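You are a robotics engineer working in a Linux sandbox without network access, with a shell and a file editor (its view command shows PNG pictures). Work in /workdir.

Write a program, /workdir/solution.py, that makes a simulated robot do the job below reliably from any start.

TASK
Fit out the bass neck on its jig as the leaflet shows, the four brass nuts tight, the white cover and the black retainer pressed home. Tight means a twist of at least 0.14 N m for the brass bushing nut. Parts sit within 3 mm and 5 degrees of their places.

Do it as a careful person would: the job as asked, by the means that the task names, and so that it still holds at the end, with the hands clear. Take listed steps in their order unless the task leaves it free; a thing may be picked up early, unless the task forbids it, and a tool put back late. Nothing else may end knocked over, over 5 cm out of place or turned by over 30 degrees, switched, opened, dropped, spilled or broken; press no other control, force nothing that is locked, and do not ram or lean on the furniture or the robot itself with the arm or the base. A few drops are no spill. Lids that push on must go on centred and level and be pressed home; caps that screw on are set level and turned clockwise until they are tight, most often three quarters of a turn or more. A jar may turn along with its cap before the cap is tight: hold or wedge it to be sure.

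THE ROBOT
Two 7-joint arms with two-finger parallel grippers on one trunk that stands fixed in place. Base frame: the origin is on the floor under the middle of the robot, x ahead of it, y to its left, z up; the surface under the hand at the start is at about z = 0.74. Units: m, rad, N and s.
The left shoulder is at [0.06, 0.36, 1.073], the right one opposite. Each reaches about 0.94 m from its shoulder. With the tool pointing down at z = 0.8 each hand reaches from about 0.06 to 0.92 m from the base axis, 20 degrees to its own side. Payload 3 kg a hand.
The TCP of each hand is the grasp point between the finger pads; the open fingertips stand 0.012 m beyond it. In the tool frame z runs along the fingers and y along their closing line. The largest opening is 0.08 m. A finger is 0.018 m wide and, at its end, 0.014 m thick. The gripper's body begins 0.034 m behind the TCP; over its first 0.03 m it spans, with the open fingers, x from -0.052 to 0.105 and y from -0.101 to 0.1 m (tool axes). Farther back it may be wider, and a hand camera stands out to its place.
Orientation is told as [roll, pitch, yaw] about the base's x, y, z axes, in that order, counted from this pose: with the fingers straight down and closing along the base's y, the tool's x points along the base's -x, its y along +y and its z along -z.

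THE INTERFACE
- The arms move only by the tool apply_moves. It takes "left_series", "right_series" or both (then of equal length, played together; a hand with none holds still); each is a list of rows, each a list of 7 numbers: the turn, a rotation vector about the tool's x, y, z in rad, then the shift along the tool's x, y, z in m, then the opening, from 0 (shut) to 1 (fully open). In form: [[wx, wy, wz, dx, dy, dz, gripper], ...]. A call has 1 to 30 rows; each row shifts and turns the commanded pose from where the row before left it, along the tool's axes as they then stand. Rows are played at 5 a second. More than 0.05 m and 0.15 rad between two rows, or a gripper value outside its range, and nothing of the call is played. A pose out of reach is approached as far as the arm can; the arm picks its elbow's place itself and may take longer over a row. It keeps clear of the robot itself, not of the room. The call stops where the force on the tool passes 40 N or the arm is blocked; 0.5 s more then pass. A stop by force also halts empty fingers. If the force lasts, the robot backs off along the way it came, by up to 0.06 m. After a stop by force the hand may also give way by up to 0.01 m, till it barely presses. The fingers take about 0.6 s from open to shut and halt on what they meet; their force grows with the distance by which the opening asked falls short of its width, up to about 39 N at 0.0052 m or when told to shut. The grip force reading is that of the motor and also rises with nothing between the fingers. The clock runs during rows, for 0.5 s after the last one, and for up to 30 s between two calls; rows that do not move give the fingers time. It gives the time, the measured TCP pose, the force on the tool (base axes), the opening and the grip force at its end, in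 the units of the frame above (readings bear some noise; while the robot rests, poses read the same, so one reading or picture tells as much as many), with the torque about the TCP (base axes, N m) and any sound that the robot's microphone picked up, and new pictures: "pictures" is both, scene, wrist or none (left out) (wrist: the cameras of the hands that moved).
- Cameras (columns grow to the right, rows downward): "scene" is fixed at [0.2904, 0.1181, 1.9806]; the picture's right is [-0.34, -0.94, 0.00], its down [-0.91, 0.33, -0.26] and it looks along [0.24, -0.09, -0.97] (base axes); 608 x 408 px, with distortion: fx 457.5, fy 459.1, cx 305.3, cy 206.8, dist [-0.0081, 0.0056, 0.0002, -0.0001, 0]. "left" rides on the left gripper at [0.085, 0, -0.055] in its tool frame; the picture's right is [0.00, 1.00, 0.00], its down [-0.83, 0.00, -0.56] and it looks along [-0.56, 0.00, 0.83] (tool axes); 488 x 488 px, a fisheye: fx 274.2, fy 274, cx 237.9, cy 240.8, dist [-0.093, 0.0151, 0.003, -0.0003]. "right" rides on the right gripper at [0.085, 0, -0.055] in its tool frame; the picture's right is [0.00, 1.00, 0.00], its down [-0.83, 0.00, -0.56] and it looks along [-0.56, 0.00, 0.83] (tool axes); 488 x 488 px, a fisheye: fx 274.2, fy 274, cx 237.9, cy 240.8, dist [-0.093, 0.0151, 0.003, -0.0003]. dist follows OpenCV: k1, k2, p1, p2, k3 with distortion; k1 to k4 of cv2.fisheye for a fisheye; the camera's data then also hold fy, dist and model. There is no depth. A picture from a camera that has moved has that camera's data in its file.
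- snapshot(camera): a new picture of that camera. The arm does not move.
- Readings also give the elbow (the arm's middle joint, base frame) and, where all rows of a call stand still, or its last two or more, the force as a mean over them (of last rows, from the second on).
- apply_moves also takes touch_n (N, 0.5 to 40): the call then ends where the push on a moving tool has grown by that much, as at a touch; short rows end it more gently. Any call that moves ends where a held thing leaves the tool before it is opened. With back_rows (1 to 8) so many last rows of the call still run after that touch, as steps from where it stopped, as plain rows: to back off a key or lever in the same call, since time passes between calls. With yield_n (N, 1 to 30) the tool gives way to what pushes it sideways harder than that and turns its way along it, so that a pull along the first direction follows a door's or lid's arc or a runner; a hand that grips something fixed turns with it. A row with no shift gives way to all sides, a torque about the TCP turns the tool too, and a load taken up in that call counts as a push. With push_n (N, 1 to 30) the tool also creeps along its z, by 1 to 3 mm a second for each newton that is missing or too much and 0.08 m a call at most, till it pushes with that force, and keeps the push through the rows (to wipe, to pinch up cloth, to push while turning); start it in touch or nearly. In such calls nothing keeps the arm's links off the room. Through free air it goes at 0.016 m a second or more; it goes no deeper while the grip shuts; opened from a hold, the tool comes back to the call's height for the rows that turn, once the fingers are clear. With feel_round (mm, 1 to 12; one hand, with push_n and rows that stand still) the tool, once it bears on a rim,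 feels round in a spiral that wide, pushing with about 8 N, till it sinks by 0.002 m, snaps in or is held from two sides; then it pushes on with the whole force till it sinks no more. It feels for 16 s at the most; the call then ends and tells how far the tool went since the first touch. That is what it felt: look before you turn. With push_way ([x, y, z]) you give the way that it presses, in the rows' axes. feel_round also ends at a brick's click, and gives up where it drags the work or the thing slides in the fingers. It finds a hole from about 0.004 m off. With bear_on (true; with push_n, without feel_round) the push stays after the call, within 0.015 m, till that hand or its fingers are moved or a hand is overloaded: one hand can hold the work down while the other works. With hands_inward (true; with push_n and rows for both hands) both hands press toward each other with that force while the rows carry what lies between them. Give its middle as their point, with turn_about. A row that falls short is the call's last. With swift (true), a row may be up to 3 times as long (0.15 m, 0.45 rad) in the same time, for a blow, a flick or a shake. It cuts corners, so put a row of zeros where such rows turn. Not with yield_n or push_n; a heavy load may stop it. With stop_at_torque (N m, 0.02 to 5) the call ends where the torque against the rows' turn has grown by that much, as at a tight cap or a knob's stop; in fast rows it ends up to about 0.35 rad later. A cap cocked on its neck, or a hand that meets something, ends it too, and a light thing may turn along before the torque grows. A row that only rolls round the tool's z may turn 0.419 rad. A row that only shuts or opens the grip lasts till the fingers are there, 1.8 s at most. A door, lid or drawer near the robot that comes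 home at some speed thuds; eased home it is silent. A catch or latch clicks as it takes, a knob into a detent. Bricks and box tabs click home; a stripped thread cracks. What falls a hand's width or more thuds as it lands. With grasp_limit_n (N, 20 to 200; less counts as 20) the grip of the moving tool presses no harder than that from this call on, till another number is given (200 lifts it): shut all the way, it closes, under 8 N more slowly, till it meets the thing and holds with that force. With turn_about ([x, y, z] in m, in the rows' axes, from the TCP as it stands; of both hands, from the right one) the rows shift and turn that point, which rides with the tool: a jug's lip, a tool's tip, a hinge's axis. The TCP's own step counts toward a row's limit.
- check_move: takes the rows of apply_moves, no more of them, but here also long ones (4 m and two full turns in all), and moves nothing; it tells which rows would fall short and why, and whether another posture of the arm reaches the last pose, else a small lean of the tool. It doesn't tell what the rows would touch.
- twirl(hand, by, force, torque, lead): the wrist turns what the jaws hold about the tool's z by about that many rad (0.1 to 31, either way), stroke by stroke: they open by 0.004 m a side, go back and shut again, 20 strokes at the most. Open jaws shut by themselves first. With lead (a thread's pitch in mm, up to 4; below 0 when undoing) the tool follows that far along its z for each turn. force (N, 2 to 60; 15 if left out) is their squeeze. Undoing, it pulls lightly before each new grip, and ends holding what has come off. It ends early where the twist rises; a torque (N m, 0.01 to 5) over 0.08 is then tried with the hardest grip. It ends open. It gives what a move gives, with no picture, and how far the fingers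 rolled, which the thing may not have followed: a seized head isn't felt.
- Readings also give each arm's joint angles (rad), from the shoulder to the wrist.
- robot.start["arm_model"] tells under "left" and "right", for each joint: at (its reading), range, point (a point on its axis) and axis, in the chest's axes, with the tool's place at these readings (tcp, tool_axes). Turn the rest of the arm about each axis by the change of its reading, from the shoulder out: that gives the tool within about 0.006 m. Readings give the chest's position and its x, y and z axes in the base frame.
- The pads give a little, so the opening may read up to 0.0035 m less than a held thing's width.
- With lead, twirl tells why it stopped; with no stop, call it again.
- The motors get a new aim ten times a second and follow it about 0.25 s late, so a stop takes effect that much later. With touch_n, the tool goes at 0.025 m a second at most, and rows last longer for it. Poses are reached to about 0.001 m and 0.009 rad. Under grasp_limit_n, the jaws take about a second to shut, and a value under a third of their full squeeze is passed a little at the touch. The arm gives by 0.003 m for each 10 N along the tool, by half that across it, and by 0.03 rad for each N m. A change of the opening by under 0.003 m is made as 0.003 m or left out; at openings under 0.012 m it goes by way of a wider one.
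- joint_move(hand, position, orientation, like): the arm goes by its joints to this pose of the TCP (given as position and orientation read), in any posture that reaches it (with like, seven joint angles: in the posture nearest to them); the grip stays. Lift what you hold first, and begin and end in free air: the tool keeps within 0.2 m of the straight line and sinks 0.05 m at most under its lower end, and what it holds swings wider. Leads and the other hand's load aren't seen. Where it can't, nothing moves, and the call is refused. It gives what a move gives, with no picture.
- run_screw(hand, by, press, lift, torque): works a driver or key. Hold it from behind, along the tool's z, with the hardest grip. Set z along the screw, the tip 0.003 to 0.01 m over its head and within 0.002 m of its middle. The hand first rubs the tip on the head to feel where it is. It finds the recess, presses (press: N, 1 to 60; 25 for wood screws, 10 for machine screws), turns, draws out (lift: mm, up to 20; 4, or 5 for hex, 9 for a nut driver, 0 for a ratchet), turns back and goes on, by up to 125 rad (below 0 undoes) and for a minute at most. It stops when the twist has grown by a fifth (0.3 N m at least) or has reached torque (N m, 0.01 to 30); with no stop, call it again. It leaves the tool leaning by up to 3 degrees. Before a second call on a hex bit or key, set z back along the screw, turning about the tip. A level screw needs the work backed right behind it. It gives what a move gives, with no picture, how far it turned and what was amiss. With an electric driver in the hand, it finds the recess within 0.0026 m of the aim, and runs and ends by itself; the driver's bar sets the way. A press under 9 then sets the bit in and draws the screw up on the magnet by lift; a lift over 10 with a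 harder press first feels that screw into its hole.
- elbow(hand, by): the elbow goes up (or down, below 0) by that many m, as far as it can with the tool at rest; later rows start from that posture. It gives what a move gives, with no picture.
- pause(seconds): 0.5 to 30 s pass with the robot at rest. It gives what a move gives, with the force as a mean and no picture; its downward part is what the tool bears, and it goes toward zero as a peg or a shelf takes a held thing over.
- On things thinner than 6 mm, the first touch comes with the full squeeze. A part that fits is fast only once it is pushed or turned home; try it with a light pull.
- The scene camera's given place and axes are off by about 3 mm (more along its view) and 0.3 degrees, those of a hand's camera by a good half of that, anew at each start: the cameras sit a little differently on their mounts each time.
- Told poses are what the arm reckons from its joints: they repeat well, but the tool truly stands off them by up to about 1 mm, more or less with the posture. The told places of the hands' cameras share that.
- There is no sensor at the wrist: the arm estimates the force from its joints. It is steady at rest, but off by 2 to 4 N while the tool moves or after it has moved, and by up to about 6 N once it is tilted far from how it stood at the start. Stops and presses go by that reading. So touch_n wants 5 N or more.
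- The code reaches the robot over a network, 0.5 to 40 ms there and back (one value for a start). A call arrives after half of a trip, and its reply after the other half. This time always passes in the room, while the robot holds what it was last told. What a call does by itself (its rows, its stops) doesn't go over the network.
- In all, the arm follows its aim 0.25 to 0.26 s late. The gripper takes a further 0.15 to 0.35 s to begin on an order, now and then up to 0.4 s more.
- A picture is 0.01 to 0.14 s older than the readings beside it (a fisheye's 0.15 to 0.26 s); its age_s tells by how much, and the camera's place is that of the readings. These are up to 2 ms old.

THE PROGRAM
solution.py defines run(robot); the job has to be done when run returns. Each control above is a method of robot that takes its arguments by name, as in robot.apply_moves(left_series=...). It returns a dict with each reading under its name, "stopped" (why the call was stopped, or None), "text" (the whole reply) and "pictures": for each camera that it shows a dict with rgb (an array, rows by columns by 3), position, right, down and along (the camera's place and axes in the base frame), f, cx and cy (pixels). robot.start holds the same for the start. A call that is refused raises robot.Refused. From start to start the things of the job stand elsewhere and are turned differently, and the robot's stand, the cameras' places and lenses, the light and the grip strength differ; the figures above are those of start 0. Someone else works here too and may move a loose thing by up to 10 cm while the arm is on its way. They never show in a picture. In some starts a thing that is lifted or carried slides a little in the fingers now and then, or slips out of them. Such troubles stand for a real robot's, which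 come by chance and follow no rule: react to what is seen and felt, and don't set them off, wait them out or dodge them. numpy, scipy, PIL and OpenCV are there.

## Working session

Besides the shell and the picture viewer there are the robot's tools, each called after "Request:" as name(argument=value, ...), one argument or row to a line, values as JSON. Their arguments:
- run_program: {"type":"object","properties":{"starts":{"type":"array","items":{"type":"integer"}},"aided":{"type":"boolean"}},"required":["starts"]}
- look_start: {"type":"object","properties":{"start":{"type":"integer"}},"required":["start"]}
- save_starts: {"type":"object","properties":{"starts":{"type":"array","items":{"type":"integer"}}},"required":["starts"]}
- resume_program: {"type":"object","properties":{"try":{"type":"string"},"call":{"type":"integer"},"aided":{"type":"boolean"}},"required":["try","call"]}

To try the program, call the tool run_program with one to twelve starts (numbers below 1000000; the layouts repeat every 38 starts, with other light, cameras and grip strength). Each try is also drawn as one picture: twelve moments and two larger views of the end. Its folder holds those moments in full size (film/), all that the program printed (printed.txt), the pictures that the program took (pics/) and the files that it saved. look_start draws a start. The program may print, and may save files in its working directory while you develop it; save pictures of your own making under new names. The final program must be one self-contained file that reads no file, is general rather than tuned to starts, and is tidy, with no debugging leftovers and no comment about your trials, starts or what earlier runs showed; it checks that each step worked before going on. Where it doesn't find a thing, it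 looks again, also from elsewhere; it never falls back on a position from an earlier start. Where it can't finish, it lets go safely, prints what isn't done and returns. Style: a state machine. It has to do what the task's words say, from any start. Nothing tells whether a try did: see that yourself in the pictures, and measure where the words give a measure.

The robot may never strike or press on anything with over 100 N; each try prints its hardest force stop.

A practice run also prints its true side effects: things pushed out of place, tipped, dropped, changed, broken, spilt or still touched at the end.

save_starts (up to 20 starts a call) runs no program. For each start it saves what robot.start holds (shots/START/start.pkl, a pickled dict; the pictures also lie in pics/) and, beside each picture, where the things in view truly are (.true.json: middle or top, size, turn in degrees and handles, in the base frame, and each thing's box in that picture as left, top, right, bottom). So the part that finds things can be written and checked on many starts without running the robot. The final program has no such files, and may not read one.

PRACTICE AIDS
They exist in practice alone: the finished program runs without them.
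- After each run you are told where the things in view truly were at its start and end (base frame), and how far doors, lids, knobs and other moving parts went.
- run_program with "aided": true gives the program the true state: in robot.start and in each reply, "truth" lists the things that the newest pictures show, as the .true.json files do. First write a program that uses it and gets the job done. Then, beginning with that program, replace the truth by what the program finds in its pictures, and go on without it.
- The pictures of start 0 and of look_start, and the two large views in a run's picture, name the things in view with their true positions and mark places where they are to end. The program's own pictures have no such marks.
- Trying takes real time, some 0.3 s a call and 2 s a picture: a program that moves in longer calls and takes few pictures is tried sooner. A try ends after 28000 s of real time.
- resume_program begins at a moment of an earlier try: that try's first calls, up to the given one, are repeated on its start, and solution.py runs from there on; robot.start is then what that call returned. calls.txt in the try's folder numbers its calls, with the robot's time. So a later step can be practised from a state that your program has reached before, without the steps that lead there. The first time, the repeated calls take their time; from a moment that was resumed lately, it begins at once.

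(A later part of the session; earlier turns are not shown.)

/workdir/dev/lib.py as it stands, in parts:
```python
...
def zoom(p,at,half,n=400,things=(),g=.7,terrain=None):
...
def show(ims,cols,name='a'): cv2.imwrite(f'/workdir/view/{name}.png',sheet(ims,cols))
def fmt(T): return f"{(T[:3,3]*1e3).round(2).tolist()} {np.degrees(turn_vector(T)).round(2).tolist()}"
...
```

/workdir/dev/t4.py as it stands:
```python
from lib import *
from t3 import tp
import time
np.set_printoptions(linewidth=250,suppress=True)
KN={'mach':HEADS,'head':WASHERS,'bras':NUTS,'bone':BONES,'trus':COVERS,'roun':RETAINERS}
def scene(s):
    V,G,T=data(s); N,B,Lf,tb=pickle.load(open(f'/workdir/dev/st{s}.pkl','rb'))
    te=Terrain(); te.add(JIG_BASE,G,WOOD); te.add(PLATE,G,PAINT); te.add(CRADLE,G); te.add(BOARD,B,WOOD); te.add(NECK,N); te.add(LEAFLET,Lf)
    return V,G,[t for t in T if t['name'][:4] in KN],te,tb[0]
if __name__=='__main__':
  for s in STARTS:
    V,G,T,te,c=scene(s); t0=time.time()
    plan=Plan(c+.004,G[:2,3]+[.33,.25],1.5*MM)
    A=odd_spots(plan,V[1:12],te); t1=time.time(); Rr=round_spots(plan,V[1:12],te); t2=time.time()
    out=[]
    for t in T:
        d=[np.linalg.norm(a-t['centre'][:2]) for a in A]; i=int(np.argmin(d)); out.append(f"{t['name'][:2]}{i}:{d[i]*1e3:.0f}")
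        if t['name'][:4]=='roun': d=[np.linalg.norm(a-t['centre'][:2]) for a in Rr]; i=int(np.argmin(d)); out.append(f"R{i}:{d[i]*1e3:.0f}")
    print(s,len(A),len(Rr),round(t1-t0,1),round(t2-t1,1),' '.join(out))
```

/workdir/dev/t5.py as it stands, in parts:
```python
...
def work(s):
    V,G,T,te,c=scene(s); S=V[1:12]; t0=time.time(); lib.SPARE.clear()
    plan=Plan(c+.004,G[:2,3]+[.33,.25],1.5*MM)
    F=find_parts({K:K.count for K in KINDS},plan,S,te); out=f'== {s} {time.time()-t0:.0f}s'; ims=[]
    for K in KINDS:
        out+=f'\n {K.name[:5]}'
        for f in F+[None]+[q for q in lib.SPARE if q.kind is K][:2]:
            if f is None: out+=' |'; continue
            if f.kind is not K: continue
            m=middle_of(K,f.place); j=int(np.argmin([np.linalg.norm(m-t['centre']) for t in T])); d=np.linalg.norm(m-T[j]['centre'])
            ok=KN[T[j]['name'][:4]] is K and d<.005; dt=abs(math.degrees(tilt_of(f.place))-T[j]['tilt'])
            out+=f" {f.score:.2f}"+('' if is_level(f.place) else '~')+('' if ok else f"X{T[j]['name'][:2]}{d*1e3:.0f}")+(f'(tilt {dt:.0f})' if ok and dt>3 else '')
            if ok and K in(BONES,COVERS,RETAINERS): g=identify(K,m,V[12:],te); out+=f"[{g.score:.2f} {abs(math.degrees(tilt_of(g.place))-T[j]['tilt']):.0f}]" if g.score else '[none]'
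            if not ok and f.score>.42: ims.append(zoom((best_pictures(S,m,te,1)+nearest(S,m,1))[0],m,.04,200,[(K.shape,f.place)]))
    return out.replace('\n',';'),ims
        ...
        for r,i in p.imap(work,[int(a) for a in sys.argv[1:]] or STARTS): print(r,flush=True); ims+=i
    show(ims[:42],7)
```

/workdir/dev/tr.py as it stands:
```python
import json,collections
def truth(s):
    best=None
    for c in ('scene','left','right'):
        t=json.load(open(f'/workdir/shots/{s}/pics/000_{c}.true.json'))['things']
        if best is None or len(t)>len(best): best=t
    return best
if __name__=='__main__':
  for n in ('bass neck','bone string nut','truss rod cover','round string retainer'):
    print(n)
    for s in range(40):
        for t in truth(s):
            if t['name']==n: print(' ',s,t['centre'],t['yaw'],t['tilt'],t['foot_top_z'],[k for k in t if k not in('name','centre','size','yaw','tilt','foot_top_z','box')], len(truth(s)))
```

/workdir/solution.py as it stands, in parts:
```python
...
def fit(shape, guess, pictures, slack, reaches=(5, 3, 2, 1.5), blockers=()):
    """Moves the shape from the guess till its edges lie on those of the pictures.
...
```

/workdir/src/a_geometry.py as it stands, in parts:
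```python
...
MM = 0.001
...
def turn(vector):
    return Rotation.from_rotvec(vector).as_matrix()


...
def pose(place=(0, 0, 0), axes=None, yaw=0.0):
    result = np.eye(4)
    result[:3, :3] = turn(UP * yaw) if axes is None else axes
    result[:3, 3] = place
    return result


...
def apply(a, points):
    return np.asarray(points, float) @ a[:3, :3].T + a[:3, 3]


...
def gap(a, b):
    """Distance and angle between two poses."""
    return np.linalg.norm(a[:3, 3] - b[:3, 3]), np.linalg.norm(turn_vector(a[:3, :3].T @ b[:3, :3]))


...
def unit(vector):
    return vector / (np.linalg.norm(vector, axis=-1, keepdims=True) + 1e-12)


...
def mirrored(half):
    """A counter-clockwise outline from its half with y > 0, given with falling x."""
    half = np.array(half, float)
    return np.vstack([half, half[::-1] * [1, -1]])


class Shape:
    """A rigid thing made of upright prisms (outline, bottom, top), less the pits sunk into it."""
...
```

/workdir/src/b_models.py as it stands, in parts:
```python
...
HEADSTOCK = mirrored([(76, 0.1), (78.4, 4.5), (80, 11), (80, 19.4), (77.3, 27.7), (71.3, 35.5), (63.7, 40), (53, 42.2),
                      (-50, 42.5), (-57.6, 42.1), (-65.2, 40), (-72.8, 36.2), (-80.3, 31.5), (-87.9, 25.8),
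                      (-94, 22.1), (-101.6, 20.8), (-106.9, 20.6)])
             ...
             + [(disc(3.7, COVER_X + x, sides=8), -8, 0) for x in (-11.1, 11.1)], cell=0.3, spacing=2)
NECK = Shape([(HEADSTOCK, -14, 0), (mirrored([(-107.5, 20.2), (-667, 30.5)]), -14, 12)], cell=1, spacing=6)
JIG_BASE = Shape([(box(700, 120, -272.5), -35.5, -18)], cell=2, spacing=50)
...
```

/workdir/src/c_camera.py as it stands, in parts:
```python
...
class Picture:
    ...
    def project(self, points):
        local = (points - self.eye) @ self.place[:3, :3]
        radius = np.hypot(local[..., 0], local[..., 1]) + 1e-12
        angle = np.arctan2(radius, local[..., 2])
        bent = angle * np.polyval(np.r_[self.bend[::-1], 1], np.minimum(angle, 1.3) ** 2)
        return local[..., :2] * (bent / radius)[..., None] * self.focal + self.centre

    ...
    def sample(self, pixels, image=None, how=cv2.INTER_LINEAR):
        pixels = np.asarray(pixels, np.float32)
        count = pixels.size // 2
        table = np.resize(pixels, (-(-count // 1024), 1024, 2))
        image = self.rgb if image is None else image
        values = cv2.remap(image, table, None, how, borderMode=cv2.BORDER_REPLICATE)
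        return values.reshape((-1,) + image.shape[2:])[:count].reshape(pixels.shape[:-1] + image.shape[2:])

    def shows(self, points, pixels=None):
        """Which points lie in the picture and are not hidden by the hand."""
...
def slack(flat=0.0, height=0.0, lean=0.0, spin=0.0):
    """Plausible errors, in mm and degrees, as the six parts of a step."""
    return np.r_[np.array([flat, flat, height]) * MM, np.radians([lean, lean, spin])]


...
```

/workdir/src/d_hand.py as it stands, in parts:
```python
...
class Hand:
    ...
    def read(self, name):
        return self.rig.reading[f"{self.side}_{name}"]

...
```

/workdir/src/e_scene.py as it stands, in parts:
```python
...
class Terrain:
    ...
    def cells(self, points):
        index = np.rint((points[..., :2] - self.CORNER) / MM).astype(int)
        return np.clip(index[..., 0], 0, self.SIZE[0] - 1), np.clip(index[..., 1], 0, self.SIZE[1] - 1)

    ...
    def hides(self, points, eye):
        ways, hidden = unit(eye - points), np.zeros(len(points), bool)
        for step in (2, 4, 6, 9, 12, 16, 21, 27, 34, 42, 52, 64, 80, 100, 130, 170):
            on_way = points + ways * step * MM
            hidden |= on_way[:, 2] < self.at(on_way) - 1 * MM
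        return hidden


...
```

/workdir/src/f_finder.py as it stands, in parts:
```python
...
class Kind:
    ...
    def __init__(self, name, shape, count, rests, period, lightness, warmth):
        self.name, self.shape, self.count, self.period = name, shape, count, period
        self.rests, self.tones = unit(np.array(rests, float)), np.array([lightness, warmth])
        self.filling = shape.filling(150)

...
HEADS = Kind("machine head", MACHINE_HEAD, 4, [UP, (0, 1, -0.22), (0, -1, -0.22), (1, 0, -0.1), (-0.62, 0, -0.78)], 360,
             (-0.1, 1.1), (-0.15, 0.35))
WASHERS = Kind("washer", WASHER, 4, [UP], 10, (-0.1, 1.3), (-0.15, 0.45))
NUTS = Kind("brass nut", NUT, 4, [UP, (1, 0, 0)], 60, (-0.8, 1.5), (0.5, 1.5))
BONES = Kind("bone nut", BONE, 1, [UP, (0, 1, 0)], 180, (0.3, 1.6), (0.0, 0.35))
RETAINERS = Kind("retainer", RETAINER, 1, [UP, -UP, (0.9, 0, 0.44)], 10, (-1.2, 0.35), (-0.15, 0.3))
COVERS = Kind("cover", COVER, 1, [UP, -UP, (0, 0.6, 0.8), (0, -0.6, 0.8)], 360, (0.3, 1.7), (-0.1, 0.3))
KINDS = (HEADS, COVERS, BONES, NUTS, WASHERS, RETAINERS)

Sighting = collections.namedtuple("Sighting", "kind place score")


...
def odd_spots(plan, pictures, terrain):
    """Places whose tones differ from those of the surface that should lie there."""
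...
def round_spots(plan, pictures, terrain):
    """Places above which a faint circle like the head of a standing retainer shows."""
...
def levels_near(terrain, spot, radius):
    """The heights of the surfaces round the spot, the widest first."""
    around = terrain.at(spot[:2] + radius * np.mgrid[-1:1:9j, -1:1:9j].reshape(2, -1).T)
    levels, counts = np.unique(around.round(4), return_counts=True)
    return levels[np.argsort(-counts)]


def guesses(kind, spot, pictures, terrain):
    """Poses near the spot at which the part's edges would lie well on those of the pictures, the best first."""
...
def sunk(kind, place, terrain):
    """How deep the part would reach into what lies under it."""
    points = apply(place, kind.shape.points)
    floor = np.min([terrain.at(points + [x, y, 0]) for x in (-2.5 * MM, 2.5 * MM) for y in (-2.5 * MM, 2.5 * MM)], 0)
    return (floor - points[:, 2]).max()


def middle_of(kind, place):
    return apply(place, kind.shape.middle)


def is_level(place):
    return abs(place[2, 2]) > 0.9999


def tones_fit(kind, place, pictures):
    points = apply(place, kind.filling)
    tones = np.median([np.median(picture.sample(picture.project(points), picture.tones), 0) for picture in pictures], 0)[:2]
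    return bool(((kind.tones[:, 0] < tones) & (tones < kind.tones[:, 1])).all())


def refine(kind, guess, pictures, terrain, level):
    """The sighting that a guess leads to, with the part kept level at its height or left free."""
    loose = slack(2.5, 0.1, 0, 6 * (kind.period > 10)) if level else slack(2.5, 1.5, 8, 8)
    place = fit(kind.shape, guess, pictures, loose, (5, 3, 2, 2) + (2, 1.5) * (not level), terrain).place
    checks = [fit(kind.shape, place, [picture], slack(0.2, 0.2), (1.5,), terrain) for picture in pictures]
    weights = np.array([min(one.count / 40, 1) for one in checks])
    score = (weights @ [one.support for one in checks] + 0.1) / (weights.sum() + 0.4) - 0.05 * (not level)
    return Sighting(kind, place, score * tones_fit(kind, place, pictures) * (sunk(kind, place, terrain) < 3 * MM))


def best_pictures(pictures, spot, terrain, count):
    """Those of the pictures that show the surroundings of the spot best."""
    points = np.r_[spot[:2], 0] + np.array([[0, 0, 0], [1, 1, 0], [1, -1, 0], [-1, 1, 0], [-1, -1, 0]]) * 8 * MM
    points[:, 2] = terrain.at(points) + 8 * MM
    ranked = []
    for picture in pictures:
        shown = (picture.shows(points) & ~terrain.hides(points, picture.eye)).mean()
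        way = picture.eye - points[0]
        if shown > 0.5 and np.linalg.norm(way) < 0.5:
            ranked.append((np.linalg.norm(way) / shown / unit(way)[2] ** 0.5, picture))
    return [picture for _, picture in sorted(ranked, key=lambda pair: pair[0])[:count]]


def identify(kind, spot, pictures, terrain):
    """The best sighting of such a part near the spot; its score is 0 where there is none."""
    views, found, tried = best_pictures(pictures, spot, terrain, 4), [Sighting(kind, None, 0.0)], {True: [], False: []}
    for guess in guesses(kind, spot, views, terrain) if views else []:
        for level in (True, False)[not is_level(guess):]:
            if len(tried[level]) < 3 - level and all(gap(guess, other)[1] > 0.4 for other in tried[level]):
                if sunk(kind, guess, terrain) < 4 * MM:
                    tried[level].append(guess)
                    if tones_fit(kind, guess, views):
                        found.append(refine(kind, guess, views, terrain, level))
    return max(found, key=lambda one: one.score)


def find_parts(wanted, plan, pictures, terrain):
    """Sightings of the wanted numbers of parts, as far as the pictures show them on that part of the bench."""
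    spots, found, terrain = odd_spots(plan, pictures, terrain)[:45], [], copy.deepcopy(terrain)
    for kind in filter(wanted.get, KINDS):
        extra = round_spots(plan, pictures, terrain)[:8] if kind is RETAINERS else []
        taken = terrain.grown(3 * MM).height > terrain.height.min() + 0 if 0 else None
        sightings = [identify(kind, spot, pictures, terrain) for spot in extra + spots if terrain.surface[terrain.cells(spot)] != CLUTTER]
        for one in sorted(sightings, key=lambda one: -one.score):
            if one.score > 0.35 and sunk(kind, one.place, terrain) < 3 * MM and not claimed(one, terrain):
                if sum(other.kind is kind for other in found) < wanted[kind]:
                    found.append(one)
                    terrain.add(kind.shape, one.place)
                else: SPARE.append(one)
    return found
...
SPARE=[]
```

```bash
cd /workdir/dev && cat > t6.py <<'EOF'
from t4 import *
ims=[]
for s,n in ((15,'trus'),(10,'bone'),(24,'bone'),(19,'bras'),(25,'bras'),(18,'bras')):
    V,G,T,te,c=scene(s); K=KN[n]; S=V[12:] if n=='bone' else V[1:12]
    for t in [t for t in T if t['name'][:4]==n]:
        c=np.array(t['centre']); f=identify(K,c,S,te)
        if n=='bras' and is_level(f.place): continue
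        vs=best_pictures(S,c,te,4); print(s,t['centre'],t['foot_top_z'],t['tilt'],fmt(f.place),round(f.score,2),len(vs),sunk(K,f.place,te))
        if n=='trus':
            for g in guesses(K,c,vs,te)[:6]: print('    ',fmt(g),sunk(K,g,te),refine(K,g,vs,te,False).score,sunk(K,refine(K,g,vs,te,False).place,te))
        ims+=[zoom(v,c,.035,280,[(K.shape,f.place)]) for v in (vs*4)[:4]]
show(ims,4+0)
EOF
python3 t6.py; python3 -c "
from tr import truth
print(sorted(t['tilt'] for s in range(38) for t in truth(s) if t['tilt']))"
```

```text
15 [0.677, -0.21, 0.753] [0.745, 0.761] 19 [680.13, -207.12, 763.5] [-74.01, -154.11, 24.58] 0.59 4 -0.0011522207154696096
     [677.27, -209.94, 748.73] [7.35, 20.19, 128.82] 0.003944335671566934 0.0 0.003350272078140537
     [678.3, -208.91, 748.0] [-0.0, -0.0, 130.0] -5.960464466436832e-08 0.0 0.0033651786392360217
     [673.9, -210.3, 750.22] [24.53, 35.03, 125.28] -9.205648410004486e-05 0.7338678037882542 0.002075858359288363
     [674.05, -212.8, 749.12] [19.36, 41.52, 124.57] -3.287210464475443e-05 0.7349109070785583 0.002073289239558407
     [678.28, -208.93, 748.0] [-0.0, -0.0, 120.0] 0.00432999522953792 0.0 0.0033615008389938916
     [676.82, -206.93, 750.09] [17.98, 10.38, 118.94] -4.689164202964502e-05 0.7354982884309272 0.0020828713101151974
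[13, 14, 15, 19, 25, 27, 31, 36, 41, 42, 42, 64, 145, 180, 180, 180]Traceback (most recent call last):
  File "/workdir/dev/t6.py", line 8, in <module>
    vs=best_pictures(S,c,te,4); print(s,t['centre'],t['foot_top_z'],t['tilt'],fmt(f.place),round(f.score,2),len(vs),sunk(K,f.place,te))
                                                                              ~~~^^^^^^^^^
  File "/workdir/dev/lib.py", line 39, in fmt
    def fmt(T): return f"{(T[:3,3]*1e3).round(2).tolist()} {np.degrees(turn_vector(T)).round(2).tolist()}"
                           ~^^^^^^
TypeError: 'NoneType' object is not subscriptable
```

View /workdir/view/a.png

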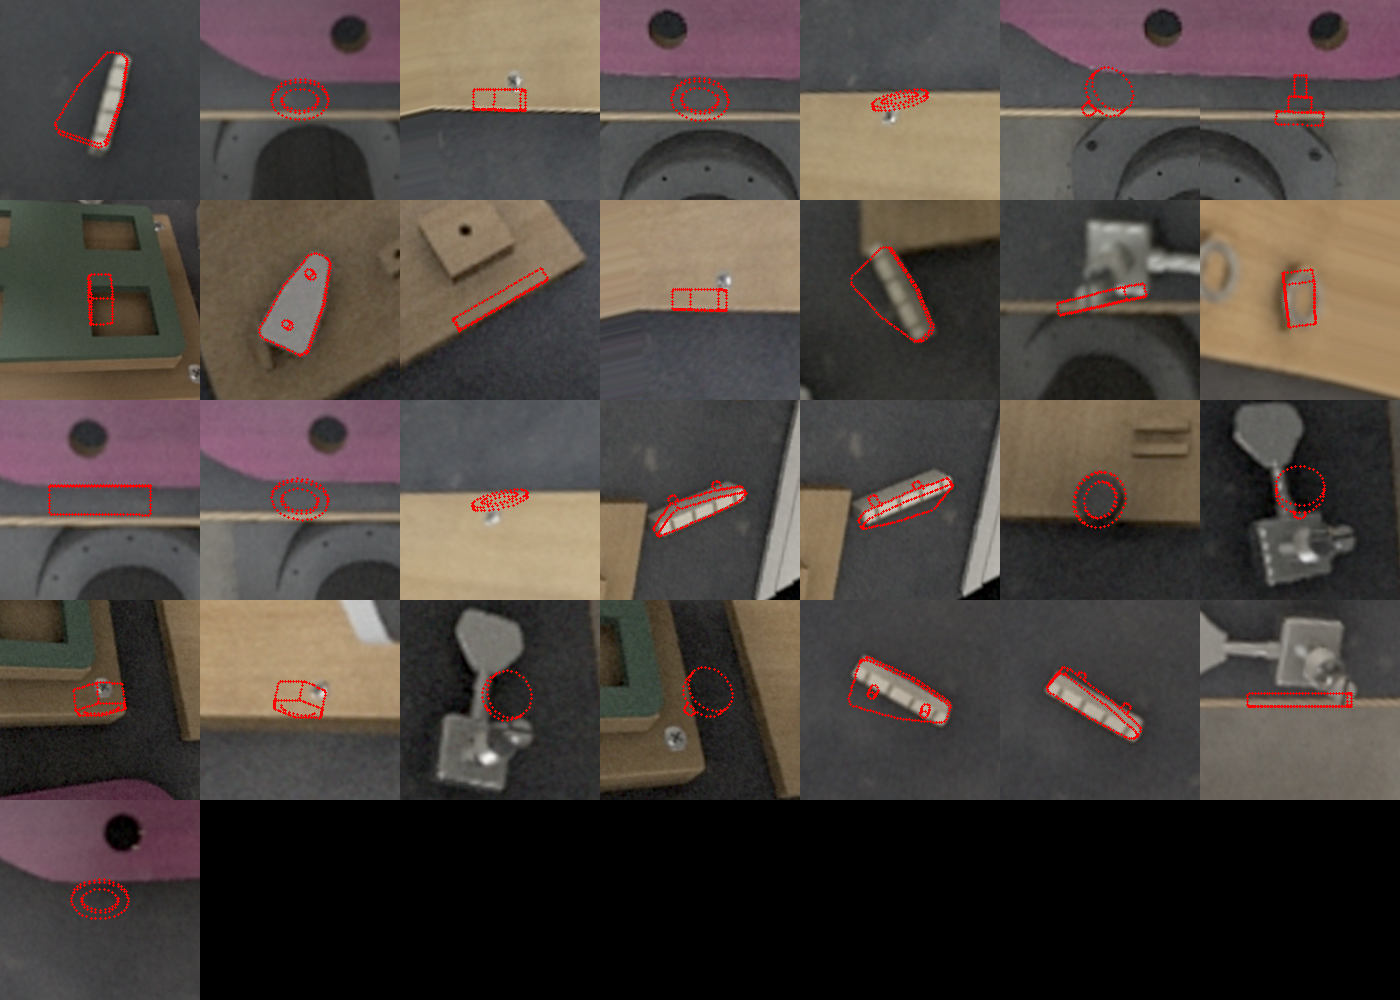

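```bash
cd /workdir && python3 - <<'EOF'
s=open('src/f_finder.py').read()
s=s.replace('''    return Sighting(kind, place, score * tones_fit(kind, place, pictures) * (sunk(kind, place, terrain) < 3 * MM))''','''    score -= 0.06 * max(sunk(kind, place, terrain) / MM - 2.5, 0)
    return Sighting(kind, place, score * tones_fit(kind, place, pictures))''')
s=s.replace("if sunk(kind, guess, terrain) < 4 * MM:","if sunk(kind, guess, terrain) < 5 * MM:")
s=s.replace("one.score > 0.35 and sunk(kind, one.place, terrain) < 3 * MM and","one.score > 0.35 and sunk(kind, one.place, terrain) < 5 * MM and")
open('src/f_finder.py','w').write(s)
EOF
cd dev; sed -i 's/f=identify(K,c,S,te)/f=identify(K,c,S,te); f=f if f.score else f._replace(place=tp(t))/; s/if n==.trus.:/if 0:/' t6.py; python3 t6.py
```

```text
15 [0.677, -0.21, 0.753] [0.745, 0.761] 19 [676.27, -210.42, 747.82] [9.11, 20.37, 127.43] 0.68 4 0.003350272078140537
10 [0.731, -0.036, 0.746] [0.74, 0.751] 0 [731.0, -36.0, 740.4] [0.0, 0.0, -13.0] 0.0 4 -0.000399990463256783
24 [0.8, -0.049, 0.746] [0.74, 0.751] 0 [805.92, -46.68, 742.07] [-21.79, -31.55, 105.61] 0.43 4 -0.0005585852229589294
19 [0.593, -0.497, 0.744] [0.74, 0.748] 0 [592.5, -498.44, 740.96] [-7.87, 7.12, 43.75] 0.57 4 0.0009573233751093424
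25 [0.568, -0.497, 0.744] [0.74, 0.748] 0 [567.84, -499.51, 741.09] [-8.54, 3.82, 11.34] 0.6 4 0.00045546742093138803
18 [0.559, 0.066, 0.744] [0.74, 0.748] 0 [558.66, 65.11, 740.77] [-0.26, 7.03, 20.58] 0.63 4 0.00046342223437512153
```

View /workdir/view/a.png

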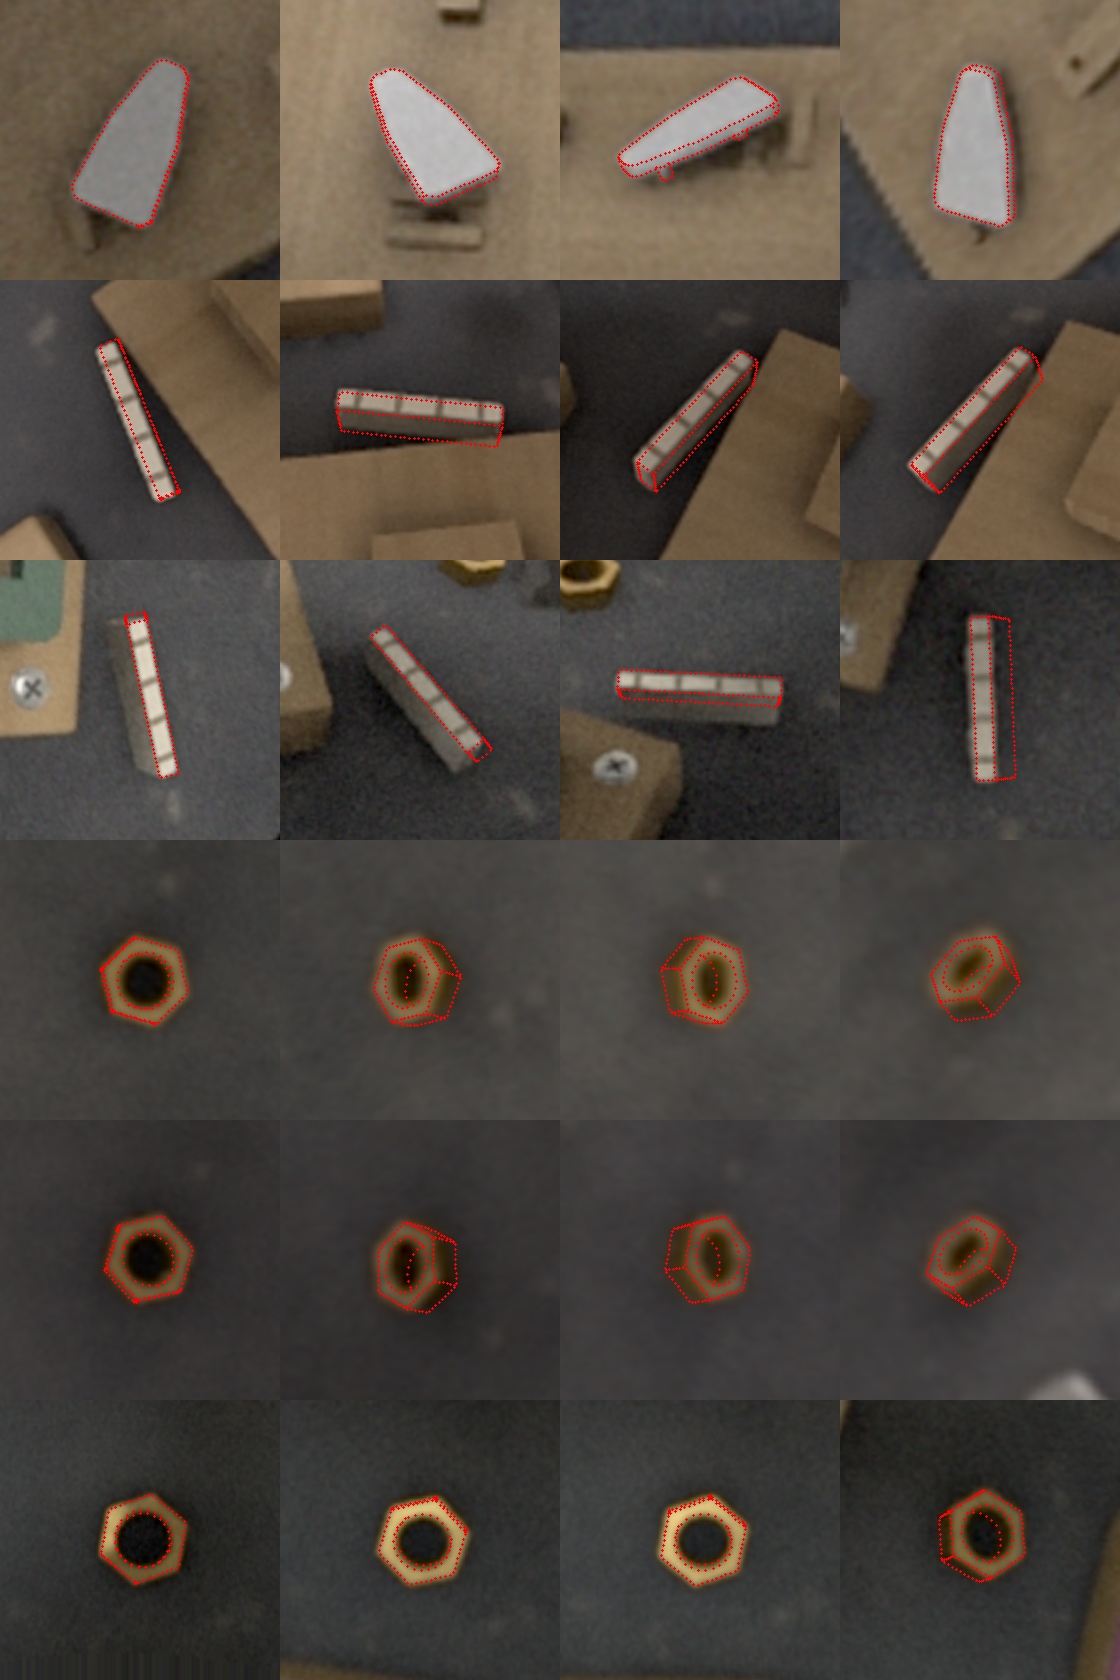

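```bash
cd /workdir && python3 - <<'EOF'
s=open('src/f_finder.py').read()
i=s.index('def tones_fit')
s=s[:i]+'''def tones_fit(kind, place, pictures):
    points = apply(place, kind.filling)
    tones = np.vstack([picture.sample(picture.project(points), picture.tones) for picture in pictures])
    dim, bright = np.percentile(tones[:, 0], (40, 85))
    return bright > kind.lightness[0] and dim < kind.lightness[1] and kind.warmth[0] < np.median(tones[:, 1]) < kind.warmth[1]


def groove_depth(place, pictures):
    """How much darker the places of the bone nut's grooves are than the rest of that face; middling if it is hidden."""
    points = apply(place, np.array([[(x + beside, 0, 11.2) for x in (-15, -5, 5, 15)] for beside in (0, -2.5, 2.5)]) * MM)
    facing = [picture for picture in pictures if unit(picture.eye - place[:3, 3]) @ place[:3, 2] > 0.25]
    light = [picture.sample(picture.project(points), picture.tones)[..., 0] for picture in facing]
    return np.mean([np.median(one[1:].mean(0) - one[0]) for one in light]) if light else 0.07


def refine(kind, guess, pictures, terrain, level):
    """The sighting that a guess leads to, with the part kept level at its height or left free."""
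    loose = slack(2.5, 0.1, 0, 6 * (kind.period > 10)) if level else slack(2.5, 1.5, 8, 8)
    place = fit(kind.shape, guess, pictures, loose, (5, 3, 2, 2) + (2, 1.5) * (not level), terrain).place
    checks = [fit(kind.shape, place, [picture], slack(0.2, 0.2), (1.5,), terrain) for picture in pictures]
    weights = np.array([min(one.count / 40, 1) for one in checks])
    score = (weights @ [one.support for one in checks] + 0.1) / (weights.sum() + 0.4) - 0.05 * (not level)
    score -= 0.06 * max(sunk(kind, place, terrain) / MM - 2.5, 0)
    return Sighting(kind, place, score * tones_fit(kind, place, pictures))


def best_pictures(pictures, spot, terrain, count):
    """Those of the pictures that show the surroundings of the spot best."""
    points = np.r_[spot[:2], 0] + np.array([[0, 0, 0], [1, 1, 0], [1, -1, 0], [-1, 1, 0], [-1, -1, 0]]) * 8 * MM
    points[:, 2] = terrain.at(points) + 8 * MM
    ranked = []
    for picture in pictures:
        shown = (picture.shows(points) & ~terrain.hides(points, picture.eye)).mean()
        way = picture.eye - points[0]
        if shown > 0.5 and np.linalg.norm(way) < 0.5:
            ranked.append((np.linalg.norm(way) / shown / unit(way)[2] ** 0.5, picture))
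    return [picture for _, picture in sorted(ranked, key=lambda pair: pair[0])[:count]]


def identify(kind, spot, pictures, terrain):
    """The best sighting of such a part near the spot; its score is 0 where there is none."""
    views, found, tried = best_pictures(pictures, spot, terrain, 4), [Sighting(kind, None, 0.0)], {True: [], False: []}
    for guess in guesses(kind, spot, views, terrain) if views else []:
        uneven = len(levels_near(terrain, middle_of(kind, guess), kind.shape.radius)) > 1
        for level in [True] * is_level(guess) + [False] * (uneven or not is_level(guess)):
            if len(tried[level]) < 3 - level and all(gap(guess, other)[1] > 0.4 for other in tried[level]):
                if sunk(kind, guess, terrain) < 5 * MM:
                    tried[level].append(guess)
                    found += [refine(kind, guess, views, terrain, level)] if tones_fit(kind, guess, views) else []
    best = max(found, key=lambda one: one.score)
    if kind is BONES and best.score > 0:
        rolled = best.place @ pose([0, 0, 11.2 * MM], turn([math.pi, 0, 0]))
        return best._replace(place=max(best.place, rolled, key=lambda place: groove_depth(place, views)))
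    return best


def find_parts(wanted, plan, pictures, terrain):
    """Sightings of the wanted numbers of parts, as far as the pictures show them on that part of the bench."""
    spots, found, terrain = odd_spots(plan, pictures, terrain)[:45], [], copy.deepcopy(terrain)

    def taken(points):
        return np.mean(terrain.surface[terrain.cells(points)] == CLUTTER) > 0.2

    def accept(one, least):
        if one.score > least and not taken(apply(one.place, one.kind.filling)) and sunk(one.kind, one.place, terrain) < 5 * MM:
            found.append(one)
            terrain.add(one.kind.shape, one.place)

    for kind in filter(wanted.get, KINDS):
        enough, sightings = len(found) + wanted[kind], []
        for spot in (round_spots(plan, pictures, terrain)[:8] if kind is RETAINERS else []) + spots:
            if len(found) < enough and not taken(spot):
                sightings.append(identify(kind, spot, pictures, terrain))
                accept(sightings[-1], SURE)
        for one in sorted(sightings, key=lambda one: -one.score):
            if len(found) < enough:
                accept(one, LIKELY)
    return found
'''
s=s.replace('''Sighting = collections.namedtuple("Sighting", "kind place score")''','''Sighting = collections.namedtuple("Sighting", "kind place score")
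SURE, LIKELY = 0.62, 0.42''')
s=s.replace("self.rests, self.tones = unit(np.array(rests, float)), np.array([lightness, warmth])","self.rests, self.lightness, self.warmth = unit(np.array(rests, float)), lightness, warmth")
s=s.replace("return abs(place[2, 2]) > 0.9999","return bool(abs(place[2, 2]) > 0.9999)")
s=s.replace("(-0.1, 1.1), (-0.15, 0.35))","(0.1, 1.1), (-0.15, 0.35))").replace("(-0.1, 1.3), (-0.15, 0.45))","(0.1, 1.3), (-0.15, 0.45))").replace("(0.3, 1.6), (0.0, 0.35))","(0.4, 1.6), (0.0, 0.35))").replace("(0.3, 1.7), (-0.1, 0.3))","(0.4, 1.7), (-0.1, 0.3))")
open('src/f_finder.py','w').write(s)
t=open('dev/t5.py').read()
t=t.replace("; lib.SPARE.clear()","").replace("+[None]+[q for q in lib.SPARE if q.kind is K][:2]","").replace("c+.004","c+.008").replace("ims=[]\n    for K in KINDS:","ims=[]; pickle.dump([(f.kind.name,f.place) for f in F],open(f'parts{s}.pkl','wb'))\n    for K in KINDS:").replace("    show(ims[:42],7)","    if ims: show(ims[:42],7)")
t=t.replace("            if not ok and f.score>.42","            if K is BONES: out+=f' groove {groove_depth(f.place,best_pictures(S,m,te,4)):.2f}'\n            if not ok and f.score>.42")
open('dev/t5.py','w').write(t)
s=open('src/b_models.py').read()
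s=s.replace("""NECK = Shape([(HEADSTOCK, -14, 0), (mirrored([(-107.5, 20.2), (-667, 30.5)]), -14, 12)], cell=1, spacing=6)""","""NECK = Shape([(HEADSTOCK, -14, 0), (mirrored([(-107.5, 20.2), (-150, 21)]), -14, 10.7),
              (mirrored([(-150, 21), (-667, 30.5)]), -14, 12)], cell=1, spacing=6)""")
open('src/b_models.py','w').write(s)
EOF
cd dev; OMP_NUM_THREADS=1 python3 t5.py; cat ../shots/0/start.pkl | python3 -c "
import sys,pickle
d=pickle.loads(sys.stdin.buffer.read()); print([j['range'] for j in d['arm_model']['right']['joints']] if isinstance(d['arm_model']['right'],dict) and 'joints' in d['arm_model']['right'] else d['arm_model']['right'])"
```

```text
== 2 25s; machi 0.68 0.66 0.66 0.63; cover 0.78[0.73 0]; bone  0.71[0.77 0] groove 0.12; brass 0.72 0.69 0.73 0.67~; washe 0.69 0.65 0.70 0.66; retai 0.56[0.46 0]
== 9 33s; machi 0.74 0.66 0.71 0.61; cover 0.80[0.72 0]; bone  0.76~[0.76 0] groove 0.43; brass 0.79 0.82 0.76 0.77; washe 0.73 0.73 0.74 0.76; retai 0.64[0.57 0]
== 10 25s; machi 0.63 0.72 0.69 0.68; cover 0.76[0.68 0]; bone  0.86[0.82 0] groove 0.29; brass 0.76 0.72 0.74 0.75; washe 0.66 0.67 0.71 0.70; retai 0.53[0.55 0]
== 12 23s; machi 0.67 0.69 0.63 0.64; cover 0.72[0.75 0]; bone  0.79[0.80 0] groove 0.18; brass 0.66 0.68 0.68 0.64; washe 0.67 0.65 0.67 0.69; retai 0.56~[0.52 2]
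== 15 26s; machi 0.70 0.67 0.66 0.69; cover 0.69~[0.68 0]; bone  0.81[0.79 0] groove 0.18; brass 0.75 0.71 0.74 0.76; washe 0.72 0.67 0.74 0.71; retai 0.59[0.53 0]
== 18 35s; machi 0.63 0.61 0.60 0.56; cover 0.68[0.68 0]; bone  0.63~[0.64 1] groove 0.10; brass 0.63 0.61 0.57 0.51; washe 0.66 0.61 0.60~(tilt 6) 0.58; retai 0.64[0.65 0]
== 19 40s; machi 0.69 0.63 0.67 0.59; cover 0.63[0.65 0]; bone  0.64[0.75 0] groove 0.12; brass 0.70 0.59 0.59 0.56; washe 0.63 0.64 0.69 0.58~(tilt 5); retai 0.50[0.52 0]
== 20 37s; machi 0.70 0.64 0.62 0.61; cover 0.74[0.75 0]; bone  0.78[0.79 0] groove 0.16; brass 0.72 0.73 0.69 0.69; washe 0.68 0.65 0.72 0.66; retai 0.55~[0.52 2]
== 21 26s; machi 0.70 0.65 0.67 0.71; cover 0.76[0.81 0]; bone  0.83[0.79 0] groove 0.28; brass 0.76 0.71 0.78 0.73; washe 0.68 0.68 0.73 0.69~(tilt 3); retai 0.65[0.65 0]
== 24 23s; machi 0.66 0.70 0.69 0.63; cover 0.76[0.73 0]; bone  0.77[0.77 0] groove 0.28; brass 0.74 0.68 0.67 0.66; washe 0.66 0.66 0.69 0.67; retai 0.65[0.67 0]
== 25 32s; machi 0.63 0.62 0.64 0.54; cover 0.73~[0.66 1]; bone  0.72[0.75 0] groove 0.12; brass 0.61 0.61 0.60 0.59; washe 0.62 0.68 0.65 0.62; retai 0.57[0.58 0]
== 32 24s; machi 0.68 0.67 0.71 0.70; cover 0.75[0.76 0]; bone  0.75[0.80 0] groove 0.18; brass 0.74 0.69~ 0.74 0.77; washe 0.72 0.68 0.76 0.69; retai 0.57[0.59 0]
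{'at': [-0.04189, -0.17069, 0.00349, 2.35497, 0.00105, 0.95766, -0.03875], 'range': [[-2.86234, 2.86234], [-1.72788, 1.72788], [-2.86234, 2.86234], [0.10472, 3.03687], [-2.86234, 2.86234], [-0.57596, 3.12414], [-3.64774, 2.07694]], 'point': [[0.06, -0.36, 0.0], [0.06, -0.36, 0.0], [0.0064, -0.3578, 0.3114], [0.0876, -0.3609, 0.3254], [0.4488, -0.3749, 0.1718], [0.4488, -0.3749, 0.1718], [0.5367, -0.3783, 0.0648]], 'axis': [[0.0, 0.0, 1.0], [0.0419, 0.9991, 0.0], [-0.1697, 0.0071, 0.9855], [0.0385, 0.9993, -0.0006], [0.817, -0.0318, -0.5757], [0.039, 0.9992, 0.0002], [-0.0003, 0.0002, -1.0]], 'slides': [False, False, False, False, False, False, False], 'tcp': [0.5367, -0.3782, -0.0352], 'tool_axes': [[-1.0, 0.0003, 0.0003], [0.0003, 1.0, 0.0002], [-0.0003, 0.0002, -1.0]]}
```

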